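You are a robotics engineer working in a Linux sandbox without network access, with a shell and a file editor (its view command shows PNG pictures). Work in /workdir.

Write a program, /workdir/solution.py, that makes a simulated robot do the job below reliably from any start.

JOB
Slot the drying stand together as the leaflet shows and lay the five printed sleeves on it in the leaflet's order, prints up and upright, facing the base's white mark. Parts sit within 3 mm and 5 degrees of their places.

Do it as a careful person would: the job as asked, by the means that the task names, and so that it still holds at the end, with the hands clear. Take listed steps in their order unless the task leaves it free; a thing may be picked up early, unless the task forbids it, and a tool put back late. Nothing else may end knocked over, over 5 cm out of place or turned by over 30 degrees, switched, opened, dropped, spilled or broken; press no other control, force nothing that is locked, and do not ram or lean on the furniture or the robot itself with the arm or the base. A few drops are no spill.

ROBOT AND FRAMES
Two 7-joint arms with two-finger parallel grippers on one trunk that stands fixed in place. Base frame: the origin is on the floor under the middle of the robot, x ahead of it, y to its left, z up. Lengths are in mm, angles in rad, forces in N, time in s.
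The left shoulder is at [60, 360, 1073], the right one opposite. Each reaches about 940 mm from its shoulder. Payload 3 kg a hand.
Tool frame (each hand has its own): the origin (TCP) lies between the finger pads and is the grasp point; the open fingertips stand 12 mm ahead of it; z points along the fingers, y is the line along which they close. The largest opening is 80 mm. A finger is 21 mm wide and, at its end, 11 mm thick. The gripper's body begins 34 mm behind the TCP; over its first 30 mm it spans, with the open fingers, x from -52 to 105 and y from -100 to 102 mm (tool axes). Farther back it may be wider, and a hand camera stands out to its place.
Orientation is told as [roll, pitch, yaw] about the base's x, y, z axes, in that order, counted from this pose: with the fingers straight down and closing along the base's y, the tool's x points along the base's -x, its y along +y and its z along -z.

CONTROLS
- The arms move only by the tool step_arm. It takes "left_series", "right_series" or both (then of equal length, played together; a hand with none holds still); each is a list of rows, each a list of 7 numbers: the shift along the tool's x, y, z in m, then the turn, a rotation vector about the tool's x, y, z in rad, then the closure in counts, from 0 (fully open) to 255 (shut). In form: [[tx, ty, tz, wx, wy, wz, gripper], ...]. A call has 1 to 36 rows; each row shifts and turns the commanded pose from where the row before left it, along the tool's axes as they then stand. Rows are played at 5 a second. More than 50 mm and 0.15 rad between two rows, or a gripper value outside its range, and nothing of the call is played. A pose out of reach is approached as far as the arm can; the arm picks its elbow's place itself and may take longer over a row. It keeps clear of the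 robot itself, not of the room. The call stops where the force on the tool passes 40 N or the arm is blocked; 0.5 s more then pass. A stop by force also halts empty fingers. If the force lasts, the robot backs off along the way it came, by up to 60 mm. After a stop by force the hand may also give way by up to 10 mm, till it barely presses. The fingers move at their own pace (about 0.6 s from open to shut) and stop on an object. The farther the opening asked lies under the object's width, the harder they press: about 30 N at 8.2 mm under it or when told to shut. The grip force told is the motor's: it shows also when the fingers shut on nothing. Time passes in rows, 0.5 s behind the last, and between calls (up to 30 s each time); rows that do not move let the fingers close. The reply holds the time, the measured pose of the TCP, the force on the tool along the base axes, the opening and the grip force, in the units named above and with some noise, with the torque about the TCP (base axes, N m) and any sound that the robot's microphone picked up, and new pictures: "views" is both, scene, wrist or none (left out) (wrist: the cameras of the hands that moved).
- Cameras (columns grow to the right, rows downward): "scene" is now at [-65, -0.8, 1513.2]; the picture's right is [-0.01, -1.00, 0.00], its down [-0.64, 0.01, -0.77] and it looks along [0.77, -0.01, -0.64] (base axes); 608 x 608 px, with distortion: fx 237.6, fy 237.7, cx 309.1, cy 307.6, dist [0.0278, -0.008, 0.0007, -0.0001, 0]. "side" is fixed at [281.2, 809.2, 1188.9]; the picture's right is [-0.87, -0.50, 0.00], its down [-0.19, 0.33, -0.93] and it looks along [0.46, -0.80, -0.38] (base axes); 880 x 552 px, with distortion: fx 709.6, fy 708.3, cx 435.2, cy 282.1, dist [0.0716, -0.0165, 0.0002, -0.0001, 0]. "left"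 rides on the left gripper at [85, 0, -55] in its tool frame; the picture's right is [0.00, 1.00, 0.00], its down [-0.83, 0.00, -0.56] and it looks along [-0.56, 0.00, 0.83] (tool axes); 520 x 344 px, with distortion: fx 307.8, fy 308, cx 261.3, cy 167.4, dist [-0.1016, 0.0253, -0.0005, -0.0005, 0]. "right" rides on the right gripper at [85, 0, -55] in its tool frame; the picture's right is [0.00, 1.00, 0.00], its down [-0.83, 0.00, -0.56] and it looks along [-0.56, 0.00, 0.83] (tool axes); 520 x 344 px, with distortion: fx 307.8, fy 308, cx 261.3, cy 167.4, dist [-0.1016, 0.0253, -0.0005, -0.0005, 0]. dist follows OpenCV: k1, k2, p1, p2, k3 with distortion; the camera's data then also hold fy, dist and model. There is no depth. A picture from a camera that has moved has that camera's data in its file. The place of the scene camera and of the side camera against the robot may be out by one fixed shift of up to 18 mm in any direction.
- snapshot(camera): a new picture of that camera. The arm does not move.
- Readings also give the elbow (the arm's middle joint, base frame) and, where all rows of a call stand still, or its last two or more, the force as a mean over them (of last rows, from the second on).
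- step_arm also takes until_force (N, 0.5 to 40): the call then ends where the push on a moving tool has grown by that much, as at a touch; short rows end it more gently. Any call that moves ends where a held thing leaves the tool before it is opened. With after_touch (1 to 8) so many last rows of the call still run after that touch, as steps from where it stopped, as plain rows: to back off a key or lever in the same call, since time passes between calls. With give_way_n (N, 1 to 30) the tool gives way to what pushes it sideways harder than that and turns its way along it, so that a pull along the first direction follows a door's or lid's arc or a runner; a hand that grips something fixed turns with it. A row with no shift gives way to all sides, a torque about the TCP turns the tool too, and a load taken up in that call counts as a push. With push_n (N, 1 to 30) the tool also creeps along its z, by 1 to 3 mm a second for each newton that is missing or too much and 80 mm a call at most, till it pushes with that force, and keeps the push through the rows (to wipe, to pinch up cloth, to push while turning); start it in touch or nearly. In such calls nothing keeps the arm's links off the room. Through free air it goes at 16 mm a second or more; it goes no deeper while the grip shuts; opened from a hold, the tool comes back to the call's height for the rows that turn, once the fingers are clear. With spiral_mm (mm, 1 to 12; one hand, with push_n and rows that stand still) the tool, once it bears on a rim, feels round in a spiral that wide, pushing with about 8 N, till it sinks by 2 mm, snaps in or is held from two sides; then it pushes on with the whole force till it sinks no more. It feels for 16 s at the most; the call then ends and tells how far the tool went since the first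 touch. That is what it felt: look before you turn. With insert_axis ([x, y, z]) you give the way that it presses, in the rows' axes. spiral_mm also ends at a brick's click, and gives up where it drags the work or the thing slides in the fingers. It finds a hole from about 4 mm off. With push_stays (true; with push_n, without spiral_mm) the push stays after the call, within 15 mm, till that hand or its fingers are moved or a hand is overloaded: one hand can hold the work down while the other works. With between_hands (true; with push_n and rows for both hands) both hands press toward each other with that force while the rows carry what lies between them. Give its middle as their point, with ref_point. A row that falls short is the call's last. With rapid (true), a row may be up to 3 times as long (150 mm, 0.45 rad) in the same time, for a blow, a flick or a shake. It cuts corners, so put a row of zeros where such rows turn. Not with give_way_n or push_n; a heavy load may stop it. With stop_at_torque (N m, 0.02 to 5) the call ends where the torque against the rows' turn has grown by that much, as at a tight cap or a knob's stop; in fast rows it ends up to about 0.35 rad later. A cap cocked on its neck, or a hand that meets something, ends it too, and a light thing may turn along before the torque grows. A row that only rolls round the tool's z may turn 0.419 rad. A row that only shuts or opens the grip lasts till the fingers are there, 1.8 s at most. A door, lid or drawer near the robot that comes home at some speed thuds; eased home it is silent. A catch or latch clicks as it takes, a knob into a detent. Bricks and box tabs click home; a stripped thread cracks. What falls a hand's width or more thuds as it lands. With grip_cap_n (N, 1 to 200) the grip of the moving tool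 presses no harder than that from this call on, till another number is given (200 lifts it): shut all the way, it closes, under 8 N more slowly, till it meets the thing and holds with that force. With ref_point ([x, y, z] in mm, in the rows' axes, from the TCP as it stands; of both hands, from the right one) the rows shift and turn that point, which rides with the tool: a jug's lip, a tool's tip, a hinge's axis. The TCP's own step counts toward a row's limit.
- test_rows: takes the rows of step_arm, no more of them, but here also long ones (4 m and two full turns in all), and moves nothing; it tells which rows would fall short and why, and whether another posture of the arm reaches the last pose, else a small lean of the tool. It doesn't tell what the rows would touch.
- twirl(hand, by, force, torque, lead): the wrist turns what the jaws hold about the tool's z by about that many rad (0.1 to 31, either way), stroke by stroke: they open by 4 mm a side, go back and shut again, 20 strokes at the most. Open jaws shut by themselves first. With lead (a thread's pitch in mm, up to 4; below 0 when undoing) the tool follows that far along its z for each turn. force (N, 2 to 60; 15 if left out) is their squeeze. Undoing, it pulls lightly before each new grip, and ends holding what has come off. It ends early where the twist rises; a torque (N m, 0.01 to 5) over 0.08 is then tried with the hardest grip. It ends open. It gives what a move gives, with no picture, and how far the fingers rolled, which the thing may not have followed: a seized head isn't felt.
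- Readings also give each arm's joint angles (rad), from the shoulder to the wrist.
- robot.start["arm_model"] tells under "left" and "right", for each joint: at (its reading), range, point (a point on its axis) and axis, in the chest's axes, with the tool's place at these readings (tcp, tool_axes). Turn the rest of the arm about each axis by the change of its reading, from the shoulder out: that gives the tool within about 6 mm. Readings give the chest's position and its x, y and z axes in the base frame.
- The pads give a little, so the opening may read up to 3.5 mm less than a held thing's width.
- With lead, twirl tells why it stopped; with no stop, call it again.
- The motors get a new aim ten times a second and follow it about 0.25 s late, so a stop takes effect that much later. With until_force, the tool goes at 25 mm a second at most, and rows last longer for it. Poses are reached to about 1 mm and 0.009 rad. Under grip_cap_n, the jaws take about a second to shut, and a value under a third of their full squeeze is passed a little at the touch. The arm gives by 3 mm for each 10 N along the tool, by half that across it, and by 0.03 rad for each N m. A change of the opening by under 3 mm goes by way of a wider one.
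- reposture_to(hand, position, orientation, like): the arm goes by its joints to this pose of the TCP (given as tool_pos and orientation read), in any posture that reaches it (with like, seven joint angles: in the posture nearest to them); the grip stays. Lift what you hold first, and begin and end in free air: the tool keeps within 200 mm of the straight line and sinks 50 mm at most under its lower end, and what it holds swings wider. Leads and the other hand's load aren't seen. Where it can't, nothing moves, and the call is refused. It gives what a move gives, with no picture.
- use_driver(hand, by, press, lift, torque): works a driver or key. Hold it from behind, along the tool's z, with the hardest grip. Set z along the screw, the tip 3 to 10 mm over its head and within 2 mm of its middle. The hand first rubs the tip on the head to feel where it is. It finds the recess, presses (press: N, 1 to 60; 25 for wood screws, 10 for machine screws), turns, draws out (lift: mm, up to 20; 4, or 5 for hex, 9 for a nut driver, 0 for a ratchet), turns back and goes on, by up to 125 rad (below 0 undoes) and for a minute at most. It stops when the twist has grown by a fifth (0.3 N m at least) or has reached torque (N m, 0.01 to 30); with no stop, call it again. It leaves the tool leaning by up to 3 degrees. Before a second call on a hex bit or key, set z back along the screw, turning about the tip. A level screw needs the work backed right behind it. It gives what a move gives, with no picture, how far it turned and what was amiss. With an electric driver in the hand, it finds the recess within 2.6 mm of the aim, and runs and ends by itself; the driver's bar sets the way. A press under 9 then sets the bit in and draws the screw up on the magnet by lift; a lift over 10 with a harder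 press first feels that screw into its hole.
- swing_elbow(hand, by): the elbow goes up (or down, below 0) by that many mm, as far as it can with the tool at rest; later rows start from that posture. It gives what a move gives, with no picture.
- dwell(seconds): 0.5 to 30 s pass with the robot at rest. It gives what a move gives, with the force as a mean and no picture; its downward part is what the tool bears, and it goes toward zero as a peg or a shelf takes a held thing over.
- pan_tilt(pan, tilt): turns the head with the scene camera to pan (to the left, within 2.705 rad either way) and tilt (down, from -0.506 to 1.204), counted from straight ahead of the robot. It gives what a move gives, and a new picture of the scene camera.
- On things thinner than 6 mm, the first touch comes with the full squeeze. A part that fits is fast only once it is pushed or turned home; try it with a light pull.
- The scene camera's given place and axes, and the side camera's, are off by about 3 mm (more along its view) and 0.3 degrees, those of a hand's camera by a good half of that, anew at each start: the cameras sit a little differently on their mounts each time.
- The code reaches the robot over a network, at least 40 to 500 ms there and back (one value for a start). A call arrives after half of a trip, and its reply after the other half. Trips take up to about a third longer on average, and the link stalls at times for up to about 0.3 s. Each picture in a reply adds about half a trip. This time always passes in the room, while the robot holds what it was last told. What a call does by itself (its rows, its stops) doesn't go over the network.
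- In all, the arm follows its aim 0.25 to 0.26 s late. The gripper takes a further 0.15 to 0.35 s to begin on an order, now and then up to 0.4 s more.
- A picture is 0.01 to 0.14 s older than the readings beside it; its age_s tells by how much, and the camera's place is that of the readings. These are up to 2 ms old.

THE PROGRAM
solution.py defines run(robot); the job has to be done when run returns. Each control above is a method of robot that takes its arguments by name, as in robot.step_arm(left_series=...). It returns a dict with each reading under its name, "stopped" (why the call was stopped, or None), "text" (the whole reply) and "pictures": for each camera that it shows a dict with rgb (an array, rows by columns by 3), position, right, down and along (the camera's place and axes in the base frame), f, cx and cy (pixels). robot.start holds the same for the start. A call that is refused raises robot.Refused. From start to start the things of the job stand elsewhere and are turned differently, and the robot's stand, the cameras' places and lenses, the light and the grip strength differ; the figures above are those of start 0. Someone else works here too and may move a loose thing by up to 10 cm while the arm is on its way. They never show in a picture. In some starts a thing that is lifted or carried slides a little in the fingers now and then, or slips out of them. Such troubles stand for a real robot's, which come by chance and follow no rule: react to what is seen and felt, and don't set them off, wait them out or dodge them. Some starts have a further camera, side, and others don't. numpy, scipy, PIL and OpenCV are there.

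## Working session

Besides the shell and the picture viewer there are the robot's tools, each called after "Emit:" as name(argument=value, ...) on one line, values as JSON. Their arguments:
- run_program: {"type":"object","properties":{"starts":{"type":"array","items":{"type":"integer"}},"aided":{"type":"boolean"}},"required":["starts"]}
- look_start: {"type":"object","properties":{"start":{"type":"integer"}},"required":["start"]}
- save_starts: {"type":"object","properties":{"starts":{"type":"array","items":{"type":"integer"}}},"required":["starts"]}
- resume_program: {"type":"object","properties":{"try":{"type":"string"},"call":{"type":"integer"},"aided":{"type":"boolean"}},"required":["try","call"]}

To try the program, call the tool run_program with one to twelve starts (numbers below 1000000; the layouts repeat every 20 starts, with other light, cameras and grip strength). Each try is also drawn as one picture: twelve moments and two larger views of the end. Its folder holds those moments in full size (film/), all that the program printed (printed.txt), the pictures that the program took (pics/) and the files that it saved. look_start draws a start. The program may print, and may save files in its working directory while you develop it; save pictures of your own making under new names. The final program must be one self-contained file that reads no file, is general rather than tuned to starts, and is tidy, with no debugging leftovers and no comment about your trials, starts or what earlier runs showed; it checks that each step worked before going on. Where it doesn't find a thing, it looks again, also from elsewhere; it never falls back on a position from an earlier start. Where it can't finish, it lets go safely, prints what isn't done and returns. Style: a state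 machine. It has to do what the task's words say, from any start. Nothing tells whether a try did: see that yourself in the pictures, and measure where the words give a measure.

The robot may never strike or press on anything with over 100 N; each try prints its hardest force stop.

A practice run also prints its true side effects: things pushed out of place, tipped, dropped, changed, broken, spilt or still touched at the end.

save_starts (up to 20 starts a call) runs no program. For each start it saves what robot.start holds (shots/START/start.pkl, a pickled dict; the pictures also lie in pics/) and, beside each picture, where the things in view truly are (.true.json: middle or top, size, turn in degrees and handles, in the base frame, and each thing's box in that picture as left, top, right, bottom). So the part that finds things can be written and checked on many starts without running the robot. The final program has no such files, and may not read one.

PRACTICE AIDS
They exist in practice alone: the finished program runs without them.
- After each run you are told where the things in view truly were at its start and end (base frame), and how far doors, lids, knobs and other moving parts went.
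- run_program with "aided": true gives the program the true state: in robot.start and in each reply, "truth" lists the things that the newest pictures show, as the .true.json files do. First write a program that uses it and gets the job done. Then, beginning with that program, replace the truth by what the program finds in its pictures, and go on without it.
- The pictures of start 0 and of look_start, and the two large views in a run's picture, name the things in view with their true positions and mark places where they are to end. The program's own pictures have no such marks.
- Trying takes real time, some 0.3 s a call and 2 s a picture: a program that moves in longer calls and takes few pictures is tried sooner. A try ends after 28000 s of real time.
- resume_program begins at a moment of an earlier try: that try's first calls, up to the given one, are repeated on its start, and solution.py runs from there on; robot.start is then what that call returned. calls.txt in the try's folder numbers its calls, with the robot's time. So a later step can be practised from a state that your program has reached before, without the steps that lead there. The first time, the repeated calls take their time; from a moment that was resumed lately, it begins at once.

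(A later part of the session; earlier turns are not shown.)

```bash
cd /workdir && cat src/f_bench.py
```

```text
# ---------------------------------------------------------------------------- finding things

SLATS = {"bearer": BEARER, "rail": RAIL, "guard": GUARD}
HUES = {"red": 357, "orange": 28, "green": 128, "blue": 215, "purple": 282}
BENCH_MIDDLE = shift(600, 0, 767)
RACK_LEVEL, BOARD_LEVEL, TRAVEL_LEVEL = -19.2, -9.0, 160.0
ALL_ROUND = np.radians(np.arange(-180, 180, 1.5))

# How far a body may be off along and about its own axes when it is fitted.
SLIDING = np.array([10, 10, 0.3, 0, 0, 0.1])
RESTING = np.array([5, 5, 2, 0.05, 0.02, 0.05])
FALLEN = np.array([8, 8, 8, 0.3, 0.08, 0.08])

# Ways to look at a point: azimuth from the arm's own bearing, elevation in degrees, distance.
CALIBRATION_LOOKS = ((0.55, 73, 330), (0.55, 42, 260), (-0.25, 56, 210), (-1.0, 78, 300), (-1.0, 45, 280), (1.25, 70, 230))
SEARCH_LOOKS = ((0.0, 62, 330), (-0.9, 62, 340), (0.9, 62, 340), (0.0, 80, 380), (0.0, 45, 330), (-0.5, 45, 360),
                (0.5, 45, 360), (-1.4, 75, 330), (1.4, 75, 330))


def ink_names(colours):
    """For colours relative to white: the number of the nearest ink in HUES, and how strong the colour is."""
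    hue, saturation, _ = np.moveaxis(cv2.cvtColor(colours.reshape(-1, 1, 3).astype(np.float32), cv2.COLOR_RGB2HSV), 2, 0)
    miss = np.abs(wrap(np.radians(hue - list(HUES.values()))))
    return miss.argmin(axis=1).reshape(colours.shape[:-1]), saturation.reshape(colours.shape[:-1])


def colours_on(views, body, points, others=()):
    points = apply(body.pose, points)
    seen = [sample(view.rgb, view.project(points))[view.clear(points, others)] for view in views]
    return np.vstack(seen) + 1


def ink_of(views, body, others=()):
    """The colour of a sleeve's print, or None if there is none to be seen."""
    rim = colours_on(views, body, [(x, y, 3) for x in (-116, -105, -98, 114, 119) for y in (-14, 0, 14)], others)
    field = colours_on(views, body, [(x, y, 3) for x in range(-85, 101, 5) for y in (-15, 15)], others)
    if len(rim) < 3 or len(field) < 10:
        return None
    inks, strength = ink_names(field / np.median(rim, axis=0))
    votes = np.bincount(inks[strength > 0.25], minlength=len(HUES))
    return list(HUES)[votes.argmax()] if votes.max() > 0.5 * len(field) else None


def order_on(view, leaflet):
    """The sleeves from back to front as the leaflet's view from above shows them, or None."""
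    across, down = np.meshgrid(np.arange(-75, 76), np.arange(70, -56, -1))
    page = sample(view.rgb, view.project(apply(leaflet.pose, np.dstack([across + PANEL[0], down + PANEL[1], 0 * down]))))
    inks, strength = ink_names((page + 1) / np.percentile(page + 1, 85, axis=(0, 1)))
    bars = np.array([cv2.blur(np.float32((inks == k) & (strength > 0.3) & (page.max(axis=2) > 0.3 * page.max())), (45, 5))
                     for k in range(len(HUES))])
    stack = np.array([bars[:, 13 * row:len(page) - 13 * (4 - row)] for row in range(5)])
    weakest = stack.max(axis=1).min(axis=0)
    row, column = np.unravel_index(weakest.argmax(), weakest.shape)
    order = [list(HUES)[k] for k in stack[:, :, row, column].argmax(axis=1)]
    debug.page(page, weakest.max(), order)  # dbg
    return order if weakest.max() > 0.35 and len(set(order)) == len(HUES) else None


def best_fit(views, body, starts, play, others=(), reaches=(4, 3, 2, 2)):
    """The body as fitted from the best of these poses, and how well the pictures bear it out."""
    finds, shares = [body.at(start) for start in starts], []
    for find in finds:
        fit(views, {find: play}, others, reaches=reaches)
        share, points = agreement(views, find, others)
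        shares.append(share * points / (points + 10))
    debug.say("  best_fit", body.name, len(finds), [(debug.ps(finds[i].pose), round(shares[i], 2)) for i in np.argsort(shares)[::-1][:3]])  # dbg
    return (finds[np.argmax(shares)], max(shares)) if finds else (body, 0.0)


def locate(views, body, frame, reach, angles, cell, play, others=(), count=4):
    return best_fit(views, body, [place for _, place in search(views, body, frame, reach, angles, cell, count)], play, others)


def gone(views, body, others):
    """Whether the views would show a body and don't."""
    share, points = agreement(views, body, others)
    return points > 60 and share < 0.5


class Bench:
    """The two hands and what is known about the things in front of them."""

    def __init__(self, robot):
        self.robot, readings = robot, dict(robot.start)
        self.hands = [Hand(robot, name, readings) for name in ("left", "right")]
        self.base, self.leaflet = Body("base", BASE, BENCH_MIDDLE), None
        self.loose, self.fixed = [], []
        self.head = Mount()
        self.setbacks = 0     # since the last part went into its place; they vary the next attempt

    @property
    def things(self):
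        return [self.base] + self.fixed + self.loose + [self.leaflet] * (self.leaflet is not None)

    @property
    def table(self):
        return self.base.pose[2, 3] - BASE_HEIGHT

    def besides(self, body):
        return [thing for thing in self.things if thing is not body]

    def other(self, hand):
        return self.hands[1 - self.hands.index(hand)]

    def nearest_first(self, point):
        return sorted(self.hands, key=lambda hand: np.linalg.norm(hand.shoulder - point))

    def level(self, point, above_base):
        return shift(point[0], point[1], self.base.pose[2, 3] + above_base)

    def move_stand(self, place):
        change = place @ np.linalg.inv(self.base.pose)
        for body in [self.base] + self.fixed:
            body.pose = change @ body.pose

    # Getting about.

    def route(self, hand, goal):
        """Stations that lead over everything; a part is carried no higher than it has to be."""
        floor = self.base.pose[2, 3] + TRAVEL_LEVEL
        if hand.load is not None:
            tops = [thing.points[:, 2].max() for thing in self.besides(hand.load) if thing is not self.leaflet]
            hangs = [tool[2, 3] - body.points[:, 2].min() for tool in (hand.aim, goal)
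                     for body in gripper(tool, hand.opening) + [hand.load.at(tool @ hand.hold)]]
            floor = max(tops + [self.table + 64]) + max(hangs) + 28
        return [raised(tool, floor - tool[2, 3]) for tool in (hand.aim, goal) if tool[2, 3] < floor - 1] + [goal]

    def crowded(self, hand, stations):
        """Whether the other arm stands in the way."""
        other = self.other(hand)
        balls = other.balls(other.tool)
        return min(ball_gap(hand.balls(tool), balls) for tool in hand.path(stations, 40.0, 0.25)) < 20

    def roomy(self, hand, tool, subject):
        """Whether a pose is in reach and clear of the leaflet and the parked arm.

        The room beside the bench is unknown, so the hand also stays within the robot's width or near its subject.
        """
        balls, other = hand.balls(tool), self.other(hand)
        return (hand.slack(tool) > 0 and ball_gap(balls, other.balls(other.home)) > 10
                and np.max(hand.side * balls[:, 1] + balls[:, 3]) < max(500, hand.side * subject[1] + 260)
                and (self.leaflet is None or np.all(self.leaflet.distance(balls[:, :3]) > balls[:, 3] + 30)))

    def park(self, hand):
        if hand.load is None and apart(hand.tool, hand.home)[0] > 20:
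            hand.fly(self.route(hand, hand.home))

    def travel(self, hand, goal):
        """Goes to a pose with the other arm out of the way."""
        self.park(self.other(hand))
        hand.fly(self.route(hand, goal))

    # Looking.

    def look(self, hand):
        return hand.look(self.other(hand))

    def tour(self, hand, target, looks):
        """Yields a view of a point from each of these ways that the hand can take up."""
        hand.width = 80
        for azimuth, elevation, distance in looks:
            tool = vantage(target, hand.bearing(target) + hand.side * azimuth, np.radians(elevation), distance)
            if self.roomy(hand, tool, target):
                self.travel(hand, tool)
                yield self.look(hand)

    def views_of(self, spot, count):
        looks = np.roll(SEARCH_LOOKS, -2 * max(self.setbacks - 1, 0), axis=0)
        tours = (self.tour(hand, spot, looks) for hand in self.nearest_first(spot))
        views = list(itertools.islice(itertools.chain.from_iterable(tours), count))
        if len(views) < 2:
            raise Setback("the hands cannot get a view of the place")
        return views

    def overview(self, pan, tilt):
        for hand in self.hands:
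            self.park(hand)
        return View(self.robot.pan_tilt(pan=pan, tilt=tilt)["pictures"]["scene"], self.head)

    def spot_base(self, view):
        base, share = locate([view], self.base.at(BENCH_MIDDLE), BENCH_MIDDLE, 500, ALL_ROUND, 4, SLIDING, count=2)
        if share > 0.6:
            self.move_stand(base.pose)
        return share > 0.6

    def spot_leaflet(self, view):
        frame = self.level(self.base.pose[:3, 3] + [300, 0, 0], -BASE_HEIGHT)
        start = frame @ turn("z", -np.pi / 2) @ turn("x", LEAFLET_LEAN) @ shift(y=LEAFLET.high[1])
        leaflet, share = locate([view], Body("leaflet", LEAFLET, start), frame, 300, np.radians(np.arange(-40, 41, 2)),
                                4, [20, 2, 20, 0.005, 0.05, 0.03], count=10)
        if share > 0.6:
            self.leaflet = leaflet
        debug.show("survey", [view], [self.base, leaflet])  # dbg
        return share > 0.6

    def calibrate(self):
        """Finds the errors of the hands' cameras, and with them the base's exact pose, from views of the base."""
        views = []
        for hand in self.hands:
            offsets = []
            for view in self.tour(hand, self.base.pose[:3, 3], CALIBRATION_LOOKS):
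                nominal = hand.tool @ CAMERA
                twist = Rotation.from_matrix(view.told[:3, :3] @ nominal[:3, :3].T).as_rotvec()
                offsets.append(np.r_[view.told[:3, 3] - nominal[:3, 3], twist])
                views.append(view)
            if len(offsets) < 3:
                return False
            hand.mount.bias = from_twist(np.mean(offsets, axis=0))
        self.base.pose = search(views, self.base, self.base.pose, 130, ALL_ROUND, 3, 1)[0][1]
        fit(views, {self.base: [10, 10, 10, 0, 0, 0.1]}, mounts=[hand.mount for hand in self.hands],
            reaches=(10, 8, 6, 4, 3, 2, 2, 2))
        debug.say("calibrated", len(views), debug.ps(self.base.pose), [to_twist(h.mount.seat) for h in self.hands], [round(agreement([view], self.base)[0], 2) for view in views])  # dbg
        debug.dump("calibrate", views)  # dbg
        return min(agreement([view], self.base)[0] for view in views) > 0.6

    def read_leaflet(self):
        panel = apply(self.leaflet.pose, [*PANEL[:2], 0])
        for hand in self.nearest_first(panel):
            facing = hand.side * wrap(heading(self.leaflet.pose) + np.pi / 2 - hand.bearing(panel))
            for view in self.tour(hand, panel, [(facing, 35, 270), (facing, 30, 350), (0, 40, 300), (0, 30, 430)]):
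                order = order_on(view, self.leaflet)
                if order:
                    return order
        return None

    def follow_stand(self, views):
        """Brings the poses of the base and the parts on it up to date; tells whether the views show them."""
        frame = [self.base] + [part for part in self.fixed if part.name in SLATS]
        others = [thing for thing in self.things if thing not in frame]
        known = Body("stand", Cluster(frame), self.base.pose)
        stand, share = best_fit(views, known, [known.pose], [1, 1, 0, 0, 0, 0.008], others, reaches=(3, 2, 2))
        if share < 0.55:
            stand, share = locate(views, known, known.pose, 130, np.radians(np.arange(-45, 45, 1.0)), 2, SLIDING, others, 2)
        debug.say("stand", debug.ps(stand.pose), round(share, 2))  # dbg
        if share > 0.5:
            self.move_stand(stand.pose)
        return share > 0.5

    def refit(self, views, part, play):
        """Brings the pose of a part that may have been nudged up to date; tells whether the views show it."""
        nudges = [(0, 0), (0, -2.5), (0, 2.5), (0, -5), (0, 5), (-5, 0), (5, 0)]
        found, share = best_fit(views, part, [part.pose @ shift(*nudge) for nudge in nudges], play, self.besides(part))
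        debug.say("refit", part.name, debug.tw(inverse(part.pose) @ found.pose), round(share, 2))  # dbg
        if share > 0.5:
            part.pose = found.pose
        return share > 0.5

    def measure_hold(self, hand, views):
        """Finds how a part really sits in the fingers, from the other hand's view and the hand's own."""
        part, tool, others = hand.load, hand.tool, self.besides(hand.load)
        views, axes = [views[0], views[1].close_up()], np.abs(hand.hold[:3, :3]).T
        play = np.r_[axes @ [3, 0.3, 3], axes @ [0.01 if hand.span == SLAT_THICKNESS else 0.08, 0.05, 0.003]]
        starts = [tool @ shift(z=slide) @ turn("y", pitch) @ hand.hold for slide in (0, 4, 8) for pitch in (0, -0.07, 0.07)]
        pads = tool @ turn("x", np.pi / 2)
        starts += [place for _, place in search(views[:1], part, pads, 30, np.radians(np.arange(-30, 30.1, 0.5)), 1, 2)]
        found, share = best_fit(views, part, starts, play, others)
        found, share = best_fit(views, part, [found.pose @ shift(x) for x in (0, -4, 4, -9, 9)], play, others)
        debug.say("held", part.name, "moved", debug.tw(inverse(part.pose) @ found.pose), round(share, 2), [np.round(agreement([v], found, others), 2).tolist() for v in views])  # dbg
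        debug.truth("held", found)  # dbg
        if share > 0.5:
            part.pose, hand.hold = found.pose, inverse(tool) @ found.pose
        return share > 0.5

    # Parts that wait in their rack or on their board.

    def resting(self, name, point):
        if name in SLATS:
            return Body(name, SLATS[name], self.level(point, RACK_LEVEL))
        return Body(name, SLEEVE, self.level(point, BOARD_LEVEL))

    def hints(self, name, view):
        """Places where the head's picture shows something like that part, the likeliest first."""
        part = self.resting("guard" if name in SLATS else name, self.base.pose[:3, 3])
        finds = [part.at(place) for _, place in search([view], part, part.pose, 620, ALL_ROUND, 3, 24)]
        middles = [find.middle for find in finds if self.base.distance(find.middle - [0, 0, 40]) > 5
                   and (name in SLATS or ink_of([view], find) == name)]
        spots = []
        for middle in middles:
            if all(np.linalg.norm(middle - spot) > 150 for spot in spots):
                spots.append(middle)
        debug.say("hints", name, np.round(spots).tolist())  # dbg
        return spots[:3]

    def inspect(self, name, spot):
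        """Looks at a place from three sides, notes the parts of that family which wait there and returns them."""
        views, finds = self.views_of(spot, 3), []
        for kind in SLATS if name in SLATS else [name]:
            part = self.resting(kind, spot)
            angles = np.radians(np.arange(0, 180 if kind in ("bearer", "guard") else 360, 1.0))
            finds += [(score, part.at(place)) for score, place in search(views, part, part.pose, 240, angles, 2, 14)]
        taken = []
        for score, find in sorted(finds, key=lambda entry: -entry[0]):
            if score > 0.25 and gap([find], taken + self.fixed + [self.base]) > 3:
                taken.append(find)
        for find in taken:
            fit(views, {find: RESTING}, taken + self.fixed)
            find.name = ink_of(views, find) if name in HUES else find.name
        debug.say("inspect", [(f.name, debug.ps(f.pose), round(agreement(views, f, taken + self.fixed)[0], 2)) for f in taken])  # dbg
        debug.show("inspect", views, taken)  # dbg
        taken = [find for find in taken if find.name and agreement(views, find, taken + self.fixed)[0] > 0.6]
        self.loose = taken + [part for part in self.loose if gap([part], taken) > 1 and not gone(views, part, self.things)
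                              and part.name not in [find.name for find in taken if find.name in HUES]]
        return taken

    # Parts that have fallen or been pushed, and may lie any way up.

    def seek(self, part, spot):
        """Looks for a part near a spot; notes it and returns it if it is there."""
        views = self.views_of(self.level(spot, 10)[:3, 3], 4)
        self.follow_stand(views)
        debug.dump("seek", views, part=part, spot=spot)  # dbg
        return self.pick_out(views, part, spot)

    def pick_out(self, views, part, spot):
        def near(points):
            return (np.linalg.norm(points[..., :2] - spot[:2], axis=-1) < 300) & (np.abs(points[..., 2] - self.table - 70) < 68)

        def possible(body):
            core = 0.6 * body.points + 0.4 * body.middle
            return (all(np.mean(thing.distance(core) < 1) < 0.15 for thing in self.things)
                    and (part.name in SLATS or ink_of(views, body, self.things) == part.name))

        sketches, finds = [Strokes(view, self.things) for view in views], []
        for edge in straight_edges(sketches, near, 30):
            poses = poses_on_edge(part.shape, edge)
            poses = poses[(poses[:, 2, 2] > -0.6) & (np.abs(poses[:, 2, 0]) < 0.6)]
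            poses = poses[(poses[:, 2, :3] @ part.shape.points[::9].T + poses[:, 2, 3:]).min(axis=1) > self.table - 6]
            scores = stroke_scores(sketches, part.shape, poses)
            finds += [(scores[index], part.at(poses[index])) for index in np.argsort(-scores)[:6]]
            debug.edge(edge, scores, poses)  # dbg
        starts = [part.pose]
        for _, find in sorted(finds, key=lambda find: -find[0]):
            if len(starts) < 12 and all(np.dot(apart(find.pose, start), [1, 50]) > 8 for start in starts) and possible(find):
                starts.append(find.pose)
        found, share = best_fit(views, part, starts, FALLEN, self.things, reaches=(6, 5, 4, 3, 3, 2, 2))
        debug.say("sought", found.name, debug.ps(found.pose), round(share, 2))  # dbg
        debug.truth("sought", found)  # dbg
        debug.show("seek", views, [found], self.things)  # dbg
        if share < 0.6 or not possible(found):
            return None
        self.loose.append(found)
        for neighbour in self.loose[:-1]:
            if gap([neighbour], [found]) < 30:
                self.refit(views, neighbour, RESTING)
        return found
```

```bash
cd /workdir && cat src/g_plan.py src/z_debug.py
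```

```text
# ---------------------------------------------------------------------------- planning

# A grip: the tool's pose in the part's frame before and after the fingers shut, the part's width between them,
# their opening on the way in, and how far they reach over the part.
Grip = namedtuple("Grip", "cost tool held span width overlap")
# A plan: the goal is the part's pose in the base's frame.  With no place, the part is held out for the other hand.
Plan = namedtuple("Plan", "hand grip place goal")
# A shove: shut fingers at the tool pose move the part by a way, pressing on top of it or pushing from behind.
Shove = namedtuple("Shove", "hand part tool way on_top")
HALF_TURN = turn("z", np.pi)
LAYING_TILT = np.radians(8)
HOVER = 30.0


class Place:
    """Where a part belongs: its possible poses in the base's frame, and how far it sinks in on its way there."""

    def __init__(self, name, poses, depth):
        self.name, self.poses, self.depth = name, poses, depth
        self.shape, self.part = SLATS.get(name, SLEEVE), None

    def nearest_pose(self, base, part):
        return min((base.pose @ goal for goal in self.poses), key=lambda goal: apart(goal, part.pose)[1])

    def miss(self, base, part):
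        """How far a part is off this place, along and about its own axes."""
        middle = shift(*part.shape.middle)
        return to_twist(inverse(self.nearest_pose(base, part) @ middle) @ part.pose @ middle)

    def takes(self, base, part):
        miss = self.miss(base, part)
        return part.name == self.name and np.linalg.norm(miss[:3]) < 2.4 and np.linalg.norm(miss[3:]) < 0.07


def slat_places():
    steps = (("bearer", [shift(0, y, -TAB_DEPTH) for y in SLOTS], TAB_DEPTH),
             ("rail", [shift(x, 0, 8) @ turn("z", np.pi / 2) for x in (-70, 70)], 28.0),
             ("guard", [shift(x, 0, 8) @ turn("z", np.pi / 2) for x in (-133, 133)], 28.0))
    return [Place(name, [spot] if name == "rail" else [spot, spot @ HALF_TURN], depth)
            for name, spots, depth in steps for spot in spots]


def sleeve_places(order):
    return [Place(name, [shift(0, valley, 8 + VALLEY_HEIGHT) @ turn("x", SLOPE) @ shift(y=SLEEVE.high[1])], 22.0)
            for name, valley in zip(order, VALLEYS)]


def let_go_pose(goal, shape):
    """Where a part is let go.  A sleeve is held a little flatter than its slope, which keeps the palm off the stand."""
    if shape is not SLEEVE:
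        return goal
    edge = shift(y=SLEEVE.high[1])
    return goal @ shift(y=0.7) @ edge @ turn("x", -LAYING_TILT) @ inverse(edge)


def grip_sites(shape, face):
    """Yields where the fingers can take a shape, from above or from a face: a frame on its surface, the width and
    height of what comes between them, and the depths that the TCP may go to."""
    if shape is SLEEVE:
        for x in (0, 16, -15, 31, -30, 46, -45):
            yield shift(x, 0, 3), 44.0, 3.0, (-1.5, -4, -7.5)
    elif face:
        for x in (72, -78, 126, -126, 22, -28) if shape is RAIL else (48, -48, 80, -80, 115, -115):
            bottom, top = shape.section(x, 16)
            frame = shift(x, face * SLAT_THICKNESS / 2, (bottom + top) / 2) @ turn("x", -face * np.pi / 2)
            yield frame, top - bottom, SLAT_THICKNESS, (0, -4.5, -7)
    else:
        for x in VALLEYS[:-1] - 17 if shape is RAIL else range(-75, 76, 15):
            yield shift(x, 0, shape.section(x, 16)[1]), SLAT_THICKNESS, 24.0, (10, 7, 4, 0)


@functools.lru_cache(None)
def rolled_grips(shape, face, roll):
    """The grips on a shape with the hand rolled about its length by so many degrees."""
    found, sine, cosine = [], np.sin(np.radians(abs(roll))), np.cos(np.radians(roll))
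    for site, span, height, depths in grip_sites(shape, face):
        rights_it = span < height
        for depth, tilt, flip in itertools.product(depths, range(-35, 36, 7), (0, np.pi)):
            overlap = 12 + depth - (0 if rights_it else span / 2 * sine)
            stance = turn("y", np.radians(tilt)) @ turn("z", flip) @ FINGERS_DOWN
            tool = site @ shift(z=-depth) @ turn("x", np.radians(roll)) @ stance
            # A sleeve is best taken with a ring of its print under the hand's camera.
            off_centre = abs(site[0, 3] - (16 if shape is SLEEVE and tool[0, 0] > 0 else 0))
            if overlap > 3 and (rights_it or max(abs(roll), abs(tilt) - 5) <= 16):
                found.append(Grip(0.4 * off_centre + abs(tilt) + (1.5 if rights_it else 3) * abs(roll) - 2 * depth, tool,
                                  site @ shift(z=-depth) @ stance if rights_it else tool, span,
                                  span * cosine + height * sine + (6 if rights_it else 9), overlap))
    return found


def grips(part, edgewise=False, askew=True):
    """The ways to take a part from above: a slat by its faces or edgewise, a sleeve by its long edges."""
    face = np.sign(part.pose[2, 1]) * edgewise
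    upright = np.degrees(np.arctan2(*(part.pose @ turn("x", -face * np.pi / 2))[2, 1:3] * [-1, 1]))
    rolls = np.unique(4 * np.round(np.clip([0, -8, 8, upright / 2, upright], -24, 24) / 4)) if askew else [0]
    return [grip for roll in rolls for grip in rolled_grips(part.shape, face, roll)
            if part.pose[2, :3] @ grip.tool[:3, 2] < -0.45]


def fits_in(bench, hand, tool, width, part):
    """Whether the hand has room at a pose, where only its fingers may touch the part or the table."""
    solids = gripper(tool, width)
    lowest = [solid.points[:, 2].min() - bench.table for solid in solids]
    return (min(lowest[:2]) > -2 and min(lowest[2:]) > 22 and gap(solids[2:], [part]) > 2
            and gap(solids, bench.besides(part)) > 1.2 and bench.roomy(hand, tool, tool[:3, 3]))


def takes_hold(bench, hand, part, grip):
    """Whether the hand has room for a grip and the fingers can shut with nothing else between them."""
    tool, others = part.pose @ grip.tool, bench.besides(part)
    righted = part.at(raised(tool @ inverse(grip.held), 10))
    return (fits_in(bench, hand, tool, grip.width, part) and gap(gripper(tool, grip.span)[:2], others) > 0
            and (np.allclose(grip.tool, grip.held) or gap([righted], others) > -1))


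def may_fit(bench, part, choice):
    """A quick test of many grips at once, on a few points of the hand; it rules out most that do not fit."""
    solids = gripper(np.eye(4), 0)
    probes = np.vstack([solid.points[::11] for solid in solids])
    sides = np.concatenate([np.sign(solid.middle[1].round()) * np.ones(len(solid.points[::11])) for solid in solids])
    points = np.array([apply(part.pose @ grip.tool, probes + np.outer(sides, [0, grip.width / 2, 0])) for grip in choice])
    clearance = [points[..., 2] - bench.table + np.where(sides, 2, -22)]
    clearance += [thing.distance(points) for thing in bench.besides(part) if thing.distance(part.middle) < 200]
    return np.min(clearance, axis=(0, 2)) > 0


def lets_go(bench, tool, grip, part):
    """Whether the hand has room to open at a pose."""
    return gap(gripper(tool, grip.span + 9), bench.besides(part)) > 1.2


def leeway(hand, tool):
    """The arm's slack at a pose and on the way down to it."""
    return min(hand.slack(tool), hand.slack(raised(tool, 110)))


def strain(hand, tools):
    """A cost for poses near the limits of the arm; infinite beyond them."""
    slack = min(leeway(hand, tool) for tool in tools)
    spins = [abs(hand.attitude(tool)[0] + hand.side * np.pi / 4) for tool in tools]
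    return 0.3 * max(30 - slack, 0) + sum(spins) if slack > 0 else np.inf


def takings(bench, hand, part, choice, vary, useful=lambda grip: True):
    """Yields the grips with which a hand can get at a part, the best first; vary shuffles that order somewhat."""
    ranked = sorted(((grip.cost + vary * np.random.rand(), grip) for grip in choice), key=lambda entry: entry[0])
    for first in range(0, len(ranked), 60):
        batch = ranked[first:first + 60]
        batch = [(cost + strain(hand, [part.pose @ grip.tool]), grip)
                 for cost, grip in itertools.compress(batch, may_fit(bench, part, [grip for _, grip in batch]))
                 if hand.slack(part.pose @ grip.tool) > 0 and useful(grip)]
        for cost, grip in sorted(batch, key=lambda entry: entry[0]):
            if np.isfinite(cost) and takes_hold(bench, hand, part, grip):
                yield grip


def deliveries(bench, hand, part, place, giver=(), vary=0):
    """Yields the plans by which a hand takes a part to a place; giver: the solids of a hand that holds it out."""
    def useful(grip):
        return any(hand.slack(rest @ grip.held) > 0 for rest in rests)

    rests = [bench.base.pose @ let_go_pose(goal, part.shape) for goal in place.poses]
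    for grip in takings(bench, hand, part, grips(part, askew=not giver), vary, useful):
        if gap(gripper(part.pose @ grip.tool, grip.width), giver) > 12:
            for cost, index in sorted((strain(hand, [rest @ grip.held]), index) for index, rest in enumerate(rests)):
                if np.isfinite(cost) and lets_go(bench, rests[index] @ grip.held, grip, part):
                    yield Plan(hand, grip, place, place.poses[index])


def passes(bench, hand, part, places, vary=0):
    """Yields the plans by which a hand takes a slat that lies flat and holds it out for the other hand."""
    for grip in itertools.islice(takings(bench, hand, part, grips(part, edgewise=True), vary), 12):
        for lean in (45, 60):
            frame = bench.level(bench.base.middle, 175) @ turn("x", -hand.side * np.radians(lean))
            turned = max((frame @ turn("z", spin) @ FINGERS_DOWN @ inverse(grip.held) for spin in (0, np.pi)),
                         key=lambda place: place[2, 2])
            offer = pose(turned[:3, :3], frame[:3, 3]) @ shift(*-part.shape.middle)
            giver, before = gripper(offer @ grip.held, grip.width + 8), part.pose
            part.pose = offer
            works = hand.slack(offer @ grip.held) > 0 and any(
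                next(deliveries(bench, bench.other(hand), part, place, giver), None) for place in places)
            part.pose = before
            if works:
                yield Plan(hand, grip, None, inverse(bench.base.pose) @ offer)


def routes(bench, part, places, vary):
    """Yields the plans that bring a part to one of these places, the handiest first."""
    giver = next((hand for hand in bench.hands if hand.load is part), None)
    hands = [bench.other(giver)] if giver else bench.nearest_first(part.middle)
    solids = gripper(giver.tool, giver.opening + 9) if giver else []
    for hand in hands:
        for place in sorted(places, key=lambda place: -np.linalg.norm(
                place.nearest_pose(bench.base, part)[:3, 3] - hand.shoulder)):
            yield from itertools.islice(deliveries(bench, hand, part, place, solids, vary), 8)
    if part.name in SLATS and not giver:
        for hand in hands:
            yield from itertools.islice(passes(bench, hand, part, places, vary), 8)


def first_in_reach(bench, part, plans):
    """The first of these plans that the arm confirms it can follow."""
    for plan in plans:
        ends = part.pose @ plan.grip.tool, bench.base.pose @ let_go_pose(plan.goal, part.shape) @ plan.grip.held
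        stations = [raised(tool, by) for tool in ends for by in (110, 0, 110)]
        if bench.other(plan.hand).load is part:
            bench.park(plan.hand)
            stations = [ends[0] @ shift(z=-140), ends[0]]
        bench.park(bench.other(plan.hand))
        if plan.hand.can_follow(stations):
            debug.say("plan", part.name, plan.hand.name, "pass" if plan.place is None else "", "grip", plan.grip.tool[:3, 3].round(1), plan.grip.tool[:3, :3][:, [0, 2]].T.round(2).tolist(), round(plan.grip.width), "slack", [round(plan.hand.slack(t)) for t in ends])  # dbg
            return plan
    return None


def plan_watch(bench, hand, tools):
    """Poses from which the other hand sees this one's part well while it works at the given poses, the best first."""
    watcher, options = bench.other(hand), []
    target = raised(tools[0] @ hand.hold, 20) @ shift(*hand.load.shape.middle)
    enough = (0, 0.1, 0.75) if hand.load.shape is SLEEVE else (0, 0.5, 0)
    busy = np.vstack([hand.balls(tool) for tool in tools])
    for azimuth, elevation, distance in itertools.product(np.radians(range(-180, 180, 15)), (32, 42, 55), (260, 310, 380)):
        tool = vantage(target[:3, 3], azimuth, np.radians(elevation), distance)
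        if bench.roomy(watcher, tool, target[:3, 3]) and ball_gap(watcher.balls(tool), busy) > 45:
            squareness = np.minimum(np.abs((tool @ CAMERA)[:3, 2] @ tools[0][:3, :3]), enough).sum()
            options.append((distance / 400 - 3 * squareness + apart(tool, watcher.home)[0] / 500, tool))
    return [tool for _, tool in sorted(options, key=lambda option: option[0])]


def shove_spots(part, way):
    """Yields where the fingertips can bear on a part: a cost, the spot, and whether it is on top of the part."""
    frame = shift(*part.middle) @ turn("z", np.arctan2(way[1], way[0]))
    points = apply(inverse(frame), part.points)
    if part.shape is not SLEEVE:
        for aside, depth in itertools.product((0, -8, 8, -16, 16), (18, 7)):
            lane = points[np.abs(points[:, 1] - aside) < 8]
            if len(lane):
                level = max(lane[lane[:, 0] < lane[:, 0].min() + 30, 2].max() - depth, lane[:, 2].min() + 2.5)
                behind = np.min(lane[:, 0] - 0.5 * np.maximum(lane[:, 2] - level, 0)) - 17
                yield abs(aside) - depth, apply(frame, [behind, aside, level]), False
    if abs(part.pose[2, 2 if part.shape is SLEEVE else 1]) > 0.8:
        for x in (0, -50, 50):
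            column = apply(part.pose, part.shape.middle + [x, 0, 0]) + np.outer(np.arange(0, 40, 0.5), UP)
            yield 20 + abs(x), column[np.argmax(part.distance(column) > 0)], True


def plan_shove(bench, part, way):
    """How shut fingers best move a part by a horizontal way, or None."""
    options, forward = [], np.arctan2(way[1], way[0])
    for (cost, spot, on_top), hand, lean, spin in itertools.product(
            shove_spots(part, way), bench.hands, (0, 15, 30), np.radians(range(0, 360, 45))):
        leaning = turn("z", hand.bearing(spot)) @ turn("y", -np.radians(lean)) @ turn("z", -hand.bearing(spot))
        tool = shift(*spot) @ leaning @ turn("z", forward + spin) @ FINGERS_DOWN @ shift(z=-12)
        stroke = way if on_top else way + 8 * unit(way)
        options.append((cost + lean + strain(hand, [tool, shift(*stroke) @ tool]), Shove(hand, part, tool, stroke, on_top)))
    for cost, shove in sorted(options, key=lambda option: option[0]):
        tools = [shift(*shove.way * share) @ shove.tool for share in (0, 0.25, 0.5, 0.75, 1)]
        if np.isfinite(cost) and all(fits_in(bench, shove.hand, raised(tool, 3 * shove.on_top), 0, part) for tool in tools):
            bench.park(bench.other(shove.hand))
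            if shove.hand.can_follow([raised(tools[0], 110), tools[0], tools[-1]]):
                return shove
    return None


def plan_clearing(bench, part, places, vary):
    """A shove that brings a part to where a hand can take it, or first gets another part out of its way.

    If no shove is sure to do that, one is made that at least changes how the part lies.
    """
    start, along, doubtful = part.pose, unit(part.pose[:3, 0] * [1, 1, 0]), []
    ways = [length * way for way in (along, -along, np.cross(along, UP), -np.cross(along, UP)) for length in (30, 50, 70, 95)]
    for way in sorted(ways, key=lambda way: np.linalg.norm(way) + 0.3 * way[0] + vary * np.random.rand()):
        swept = [part.at(shift(*way * share + 1.5 * UP) @ start) for share in (0.33, 0.67, 1)]
        struck = [thing for thing in bench.besides(part) if gap(swept, [thing]) < min(gap([part], [thing]), 0) - 0.8]
        toward_edge = swept[-1].middle[0] < min(part.middle[0] - 10, bench.base.middle[0] - 100)
        if toward_edge or any(thing not in bench.loose or thing.shape is not SLEEVE for thing in struck):
            continue
        # The part is tried out at its new place, with what lies in its way moved along.
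        for body in [part] + struck:
            body.pose = shift(*way) @ body.pose
        works = next(routes(bench, part, places, 0), None)
        for body in [part] + struck:
            body.pose = shift(*-way) @ body.pose
        foremost = max([part] + struck, key=lambda body: body.middle @ way)
        shove = works and plan_shove(bench, foremost, way)
        if shove:
            return shove
        doubtful += [] if works else [(foremost, way)]
    return next(filter(None, (plan_shove(bench, body, way) for body, way in doubtful)), None)


def needed_draw(bench, part, places, slack):
    """How far the stand has to come toward the robot for a part to reach one of these places with some slack."""
    hand = bench.nearest_first(part.middle)[0]
    options = [(bench.base.pose @ let_go_pose(goal, part.shape) @ grip.held, grip) for grip in grips(part, askew=False)
               if leeway(hand, part.pose @ grip.tool) > 0 for place in places for goal in place.poses]
    tools = [tool for tool, grip in sorted(options, key=lambda option: -leeway(hand, option[0]))[:60]
             if takes_hold(bench, hand, part, grip) and lets_go(bench, tool, grip, part)]
    return next((draw for draw in range(0, 120, 4) if any(leeway(hand, shift(-draw) @ tool) > slack for tool in tools)), 0)


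def plan_draw(bench, way):
    """The hand, the seated slat and the grip by which the stand is pulled along a way without turning, or None."""
    options = []
    for hand, part in itertools.product(bench.hands, [part for part in bench.fixed if part.name in SLATS]):
        for grip in itertools.islice(takings(bench, hand, part, grips(part, askew=False), 0), 4):
            tool = part.pose @ grip.tool
            lever = abs(np.cross(unit(way), tool[:3, 3] - bench.base.middle)[2])
            options.append((lever + grip.cost + strain(hand, [tool, shift(*way) @ tool]), hand, part, grip))
    cost, *best = min(options, key=lambda option: option[0], default=[np.inf])
    return best if np.isfinite(cost) else None



class Debug:
    def __init__(s): s.f = None; s.n = 0; s.last = {}; s.job = None; s.calls = 0
    def begin(s, robot):
        import time
        s.f = open('log.txt', 'w', buffering=1); s.robot = robot; s.t0 = time.time(); s.last = robot.start
        np.set_printoptions(suppress=True, linewidth=250, precision=3, legacy='1.25')
        for name in ('step_arm', 'snapshot', 'test_rows', 'pan_tilt', 'dwell', 'reposture_to'):
            def wrapped(f=getattr(robot, name), name=name, **k):
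                if name == 'step_arm': s.sabotage(k)
                r = f(**k); s.calls += 1
                for h in ('left', 'right'):
                    if h + '_elbow' in r and abs(r[h + '_elbow'][1]) > s.wide + 10: s.wide = abs(r[h + '_elbow'][1]); s.say('  ELBOW', h, r[h + '_elbow'])
                if 'truth' in r and r['truth']: s.note(r['truth'])
                if name == 'step_arm': s.last = r
                if name == 'test_rows' and 'every row' not in r['text']: s.say('test_rows', r['text'][:200])
                return r
            setattr(robot, name, wrapped)
    true = []; seen = {}; wide = 400; fresh = False; rng = None; DROP = 0.6; dropped = None
    def sabotage(s, k):
        if not s.DROP or s.now is not State.CARRY or not s.fresh: return
        if s.rng is None: s.rng = np.random.default_rng(int(abs(s.robot.start['left_tool_pos'][0] * 10 + s.robot.start['right_force'][0] * 1000))); s.dropped = set(); s.first = s.rng.integers(0, 4)
        hand = s.job.route.hand; rows = k.get(hand.name + '_series'); n = len(s.job.bench.fixed)
        if not rows or len(rows) < 5: return
        s.fresh = False
        if n < s.first or n in s.dropped or (s.dropped and s.rng.random() > s.DROP): return
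        s.dropped.add(n); at = int(s.rng.integers(0, len(rows) - 2)); s.say('INJECT', s.job.part.name, at, len(rows))
        rows += [[0.] * 6 + rows[0][6:] for _ in range(6)]
        for row in rows[at:at + 3]: row[6] = max(int((80 - hand.opening - 5) * 255 / 80), 0)
        del rows[at + 7:]
    def dump(s, tag, views, part=None, spot=None):
        if not s.f: return
        import pickle
        b = s.job.bench; P = lambda bodies: [(x.name, x.pose) for x in bodies]
        pics = [({k: v for k, v in w.picture.items() if k != 'rgb'}, cv2.imencode('.png', np.uint8(w.picture['rgb']))[1], [h.mount for h in b.hands].index(w.mount), P(w.blockers)) for w in views]
        pickle.dump(dict(pics=pics, readings={k: v for k, v in b.hands[0].readings.items() if k != 'pictures'}, base=b.base.pose, leaflet=b.leaflet.pose, fixed=P(b.fixed), loose=P(b.loose),
                         hands=[(h.mount.bias, h.mount.seat, h.hold, h.span, h.width, h.load is not None) for h in b.hands], part=part and (part.name, part.pose), spot=spot, truth=s.true), open(f'd{s.calls:04d}_{tag}.pkl', 'wb'))
    def note(s, truth):
        s.true = truth
        for t in truth:
            old = s.seen.setdefault(t['name'], [])
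            if old and s.calls > 40 and min(np.linalg.norm(np.array(t['centre']) - c) for c in old) > 2.5: s.say('  NEW', s.calls, t['name'], t['centre'], t.get('yaw'), t.get('tilt'))
            old.append(np.array(t['centre']))
    def say(s, *a):
        if s.f: print('  ', *a, file=s.f)
        else: print('  ', *a)
    def ps(s, P): return f"({P[0,3]:.1f},{P[1,3]:.1f},{P[2,3]:.1f}|{np.degrees(heading(P)):.1f},{np.degrees(np.arccos(np.clip(P[2,2],-1,1))):.1f})"
    def tw(s, P): t = to_twist(P); return f"[{t[0]:.2f} {t[1]:.2f} {t[2]:.2f}|{np.degrees(t[3]):.2f} {np.degrees(t[4]):.2f} {np.degrees(t[5]):.2f}]"
    def state(s, job, state):
        import time
        s.job = job; s.now = state
        if state is State.CARRY: s.fresh = True
        print(f"{state.name} {job.step[0].name if job.step else ''} call={s.calls} t={s.last['t']} wall={time.time()-s.t0:.0f}", file=s.f)
    def played(s, hand, poses, options, reply):
        T = hand.tool; e = T[:3, 3] - poses[-1][:3, 3]; r = np.degrees(Rotation.from_matrix(T[:3, :3] @ poses[-1][:3, :3].T).as_rotvec())
        s.say(f"  #{s.calls} {hand.name} n={len(poses)-1} to {poses[-1][:3,3].round(1)} err {e.round(1)} {r.round(2)} F{reply[hand.name+'_force']} open {hand.opening} g{reply[hand.name+'_gripper_force']}", options or '', reply['stopped'] or '', reply['text'][:330].split('\n')[0] if 'push_n' in options else '', reply.get('sound') or '')
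    verbose = False
    def edge(s, edge, scores, poses):
        if s.verbose and len(scores): s.say('edge', edge.round().tolist(), len(scores), round(scores.max(), 2), s.ps(poses[scores.argmax()]))
    def truth(s, tag, body):
        c = body.middle
        near = sorted(s.true, key=lambda t: np.linalg.norm(np.array(t['centre']) - c))[:1]
        for t in near: s.say('truth', tag, t['name'], t['centre'], t['yaw'], t.get('tilt'), 'mine', c.round(1), s.ps(body.pose))
    def save(s, tag, im):
        s.n += 1
        cv2.imwrite(f'd{s.calls:04d}_{tag}.jpg', im[..., ::-1], [cv2.IMWRITE_JPEG_QUALITY, 88])
    def page(s, page, score, order):
        s.say('page', score, order); s.save('page', cv2.resize(page.clip(0, 255).astype(np.uint8), None, fx=3, fy=3))
    def show(s, tag, views, bodies, others=()):
        ims = []; scale = 1.5
        for view in views:
            im = cv2.resize((255 * (view.rgb / 255) ** 0.8).astype(np.uint8), None, fx=scale, fy=scale, interpolation=cv2.INTER_CUBIC)
            for b in bodies:
                idx, tr = visible_edges(view, b, [o for o in list(bodies) + list(others) if o.shape is not b.shape or apart(o.pose, b.pose)[0] > 8])
                if not len(idx): continue
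                px, n = edge_pixels(view, b, idx); off, st = nearest_edges(view, px, n, 2)
                for p, o, q, t in zip(px, off, st, tr):
                    c = (0, 255, 0) if abs(o) < 0.9 and q > view.faint else (255, 0, 0) if q > view.faint else (0, 80, 255)
                    cv2.circle(im, tuple(int(v) for v in np.round(((p + .5) * scale - .5) * 8)), 9 if t > .5 else 4, c, -1, cv2.LINE_AA, 3)
            ims.append(im[::-1, ::-1] if view.size[0] == 520 else im)
        if ims:
            if len(ims) > 2: ims += [ims[0] * 0] * (len(ims) % 2); s.save(tag, np.vstack([np.hstack(ims[i:i + 2]) for i in range(0, len(ims), 2)]))
            else: s.save(tag, np.hstack(ims))


debug = Debug()
```

```bash
cd /workdir && python3 dev/lg.py 019_start42 175 215 -a | grep -v '^left_\|^right_' | cut -c1-200 | head -90; cat dev/lg.py
```

```text
     #175 left n=1 to [ 456.9  260.1 1050.9] err [-0.8  0.4  0.2] [ 0.22 -0.24  0.12] F[0.1, -0.9, 0.0] open 66.5 g0.1
     swing [ -31.  454. 1372.] [ -90.  161. 1285.] [-31.7, 459.9, 1372.6] [ 15.41 -10.14  -2.81 -27.7  -51.18  19.56   1.55] [-0.06 -0.65 -0.57|-0.10 0.33 0.05] 437.1
     #176 left n=1 to [ 450.6  265.6 1052.3] err [ 0.8 -0.4 -0.6] [-0.15  0.17 -0.11] F[0.9, 0.1, -1.0] open 66.5 g0.1
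     swing [ -42.  450. 1370.] [ -56.  392. 1377.] [72.3, 352.5, 1399.9] [-2.76  0.34 -0.26  1.98 -6.51 -4.9  -2.83] [0.01 0.46 1.11|0.03 -0.55 0.09] 444.0
     #178 left n=3 to [ 432.   281.9 1056.2] err [ 12.8 -10.5  -4.2] [ -0.3   -3.28 -10.46] F[0.1, 0.6, -0.4] open 66.5 g0.1
   SETBACK the left arm has not arrived: None
RECOVER rail call=178 t=445.7
     #179 left n=3 to [ 437.6  277.3 1054.4] err [ 6.9 -6.2 -2.2] [-0.15 -1.8  -5.9 ] F[0.6, 0.4, -0.2] open 72.6 g0.0
     #180 left n=4 to [ 422.6  280.7 1085.8] err [ 20.1  -8.5 -31.6] [-0.17 -1.85 -5.96] F[-0.2, -0.3, 0.6] open 72.6 g0.2
   SETBACK the left arm has not arrived: None
RECOVER rail call=180 t=448.6
     #181 left n=3 to [ 434.3  275.7 1067.4] err [  8.2  -3.9 -13.3] [-0.41 -1.09 -2.54] F[-0.2, -0.1, 0.5] open 78.7 g0.1
     #182 left n=4 to [ 419.   280.  1098.6] err [ 20.5  -7.5 -42.3] [-0.33 -1.59 -2.55] F[-0.6, -0.1, 0.7] open 78.7 g0.0
   SETBACK the left arm has not arrived: None
RECOVER rail call=182 t=451.6
     #183 left n=3 to [ 431.   275.6 1073.9] err [  8.9  -2.9 -17.3] [-0.14 -0.66 -1.06] F[-0.2, 0.4, 0.7] open 78.7 g0.1
     #184 left n=4 to [ 415.3  280.4 1104.8] err [ 23.6  -7.6 -46.1] [-0.14 -0.66 -1.06] F[-0.6, -0.4, -0.3] open 78.7 g0.1
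   SETBACK the left arm has not arrived: None
RECOVER rail call=184 t=454.2
     #185 left n=3 to [ 429.1  276.  1077.9] err [  9.7  -3.3 -19.1] [-0.06 -0.28 -0.44] F[0.7, 0.2, 0.4] open 78.7 g0.2
     #186 left n=4 to [ 413.2  281.  1108.7] err [ 23.4  -7.1 -47.8] [-0.08 -0.69 -0.5 ] F[-0.5, 0.1, 0.3] open 78.7 g0.1
   SETBACK the left arm has not arrived: None
RECOVER rail call=186 t=456.8
     #187 left n=3 to [ 426.8  276.9 1080.8] err [  9.7  -3.1 -19.5] [-0.03 -0.29 -0.21] F[-0.4, 0.5, 0.7] open 78.7 g0.0
     #188 left n=4 to [ 410.8  282.  1111.5] err [ 23.4  -7.8 -47.6] [-0.39 -0.65 -0.1 ] F[-0.5, -0.2, 0.7] open 78.7 g0.0
   SETBACK the left arm has not arrived: None
RECOVER rail call=188 t=459.6
     #189 left n=3 to [ 424.5  277.4 1083.7] err [  9.9  -3.3 -19.9] [-0.16 -0.27 -0.04] F[-0.7, 0.3, 1.0] open 78.7 g0.0
     #190 left n=4 to [ 408.2  282.7 1114.3] err [ 24.9  -8.6 -48.6] [-0.17 -0.81  0.01] F[0.5, 0.5, -0.3] open 78.7 g0.1
   SETBACK the left arm has not arrived: None
RECOVER rail call=190 t=462.2
     #191 left n=3 to [ 422.7  277.7 1085.9] err [ 10.   -3.6 -19.7] [-0.07 -0.34  0.01] F[-0.4, 0.2, 0.7] open 78.7 g0.1
     #192 left n=4 to [ 406.2  283.  1116.4] err [ 25.1  -8.3 -48.8] [-0.07 -0.34  0.01] F[-0.1, 0.2, -0.3] open 78.7 g0.2
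   SETBACK the left arm has not arrived: None
RECOVER rail call=192 t=464.7
     #193 left n=3 to [ 420.9  278.2 1087.9] err [ 10.5  -3.4 -20.3] [-0.03 -0.14  0.  ] F[-0.1, -0.3, 0.0] open 78.7 g0.1
     #194 left n=4 to [ 404.3  283.5 1118.3] err [ 25.2  -8.2 -49.7] [-0.05 -0.56 -0.06] F[0.2, 0.6, -0.6] open 78.7 g0.0
   SETBACK the left arm has not arrived: None
RECOVER rail call=194 t=467.3
     #195 left n=3 to [ 419.   278.7 1089.3] err [ 10.7  -3.3 -20.6] [-0.04 -0.29  0.03] F[-0.3, -0.4, 0.2] open 78.7 g0.0
     #196 left n=4 to [ 402.2  284.1 1119.5] err [ 26.1  -7.4 -49.1] [-0.04 -0.29  0.03] F[-0.8, 0.2, 0.6] open 78.7 g0.0
   SETBACK the left arm has not arrived: None
RECOVER rail call=196 t=469.9
     #197 left n=3 to [ 417.4  279.8 1090.9] err [ 10.9  -3.3 -20.4] [-0.02 -0.12  0.01] F[-1.4, 0.3, 0.1] open 78.7 g0.1
     #198 left n=4 to [ 400.6  285.1 1121.1] err [ 25.9  -9.3 -48.6] [ 0.07 -0.57 -0.11] F[-0.2, -0.8, -0.1] open 78.7 g0.1
   SETBACK the left arm has not arrived: None
LEAVE rail call=198 t=472.4
     #199 left n=3 to [ 415.7  279.7 1092.7] err [ 10.9  -3.5 -20.2] [ 0.03 -0.24  0.07] F[0.3, 0.2, 0.2] open 78.7 g0.1
     #200 left n=1 to [ 411.1  284.5 1092.1] err [ 13.8  -5.7 -21.3] [-0.42 -1.21 -2.64] F[-0.4, 0.1, 0.0] open 78.7 g0.1
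   SETBACK the left arm has not arrived: None
import sys,re
# lg.py run_start [from_call to_call] [-a]
d=sys.argv[1]; a=[int(x) for x in sys.argv[2:] if x!='-a']; lo,hi=(a+[0,10**6])[:2] if len(a)==2 else (0,10**6)
n=0
for l in open(f'/workdir/runs/{d}/log.txt'):
    m=re.search(r'call=(\d+)|^     #(\d+)',l)
    if m: n=int(m.group(1) or m.group(2))
    if not lo<=n<=hi: continue
    if l.startswith('     #') and '-a' not in sys.argv and 'stopped' not in l: continue
    if 'best_fit' in l and '-a' not in sys.argv: continue
    print(re.sub(r' wall=\d+| t: \d.*|; the commanded pose is now.*','',l.rstrip())[:230])
```

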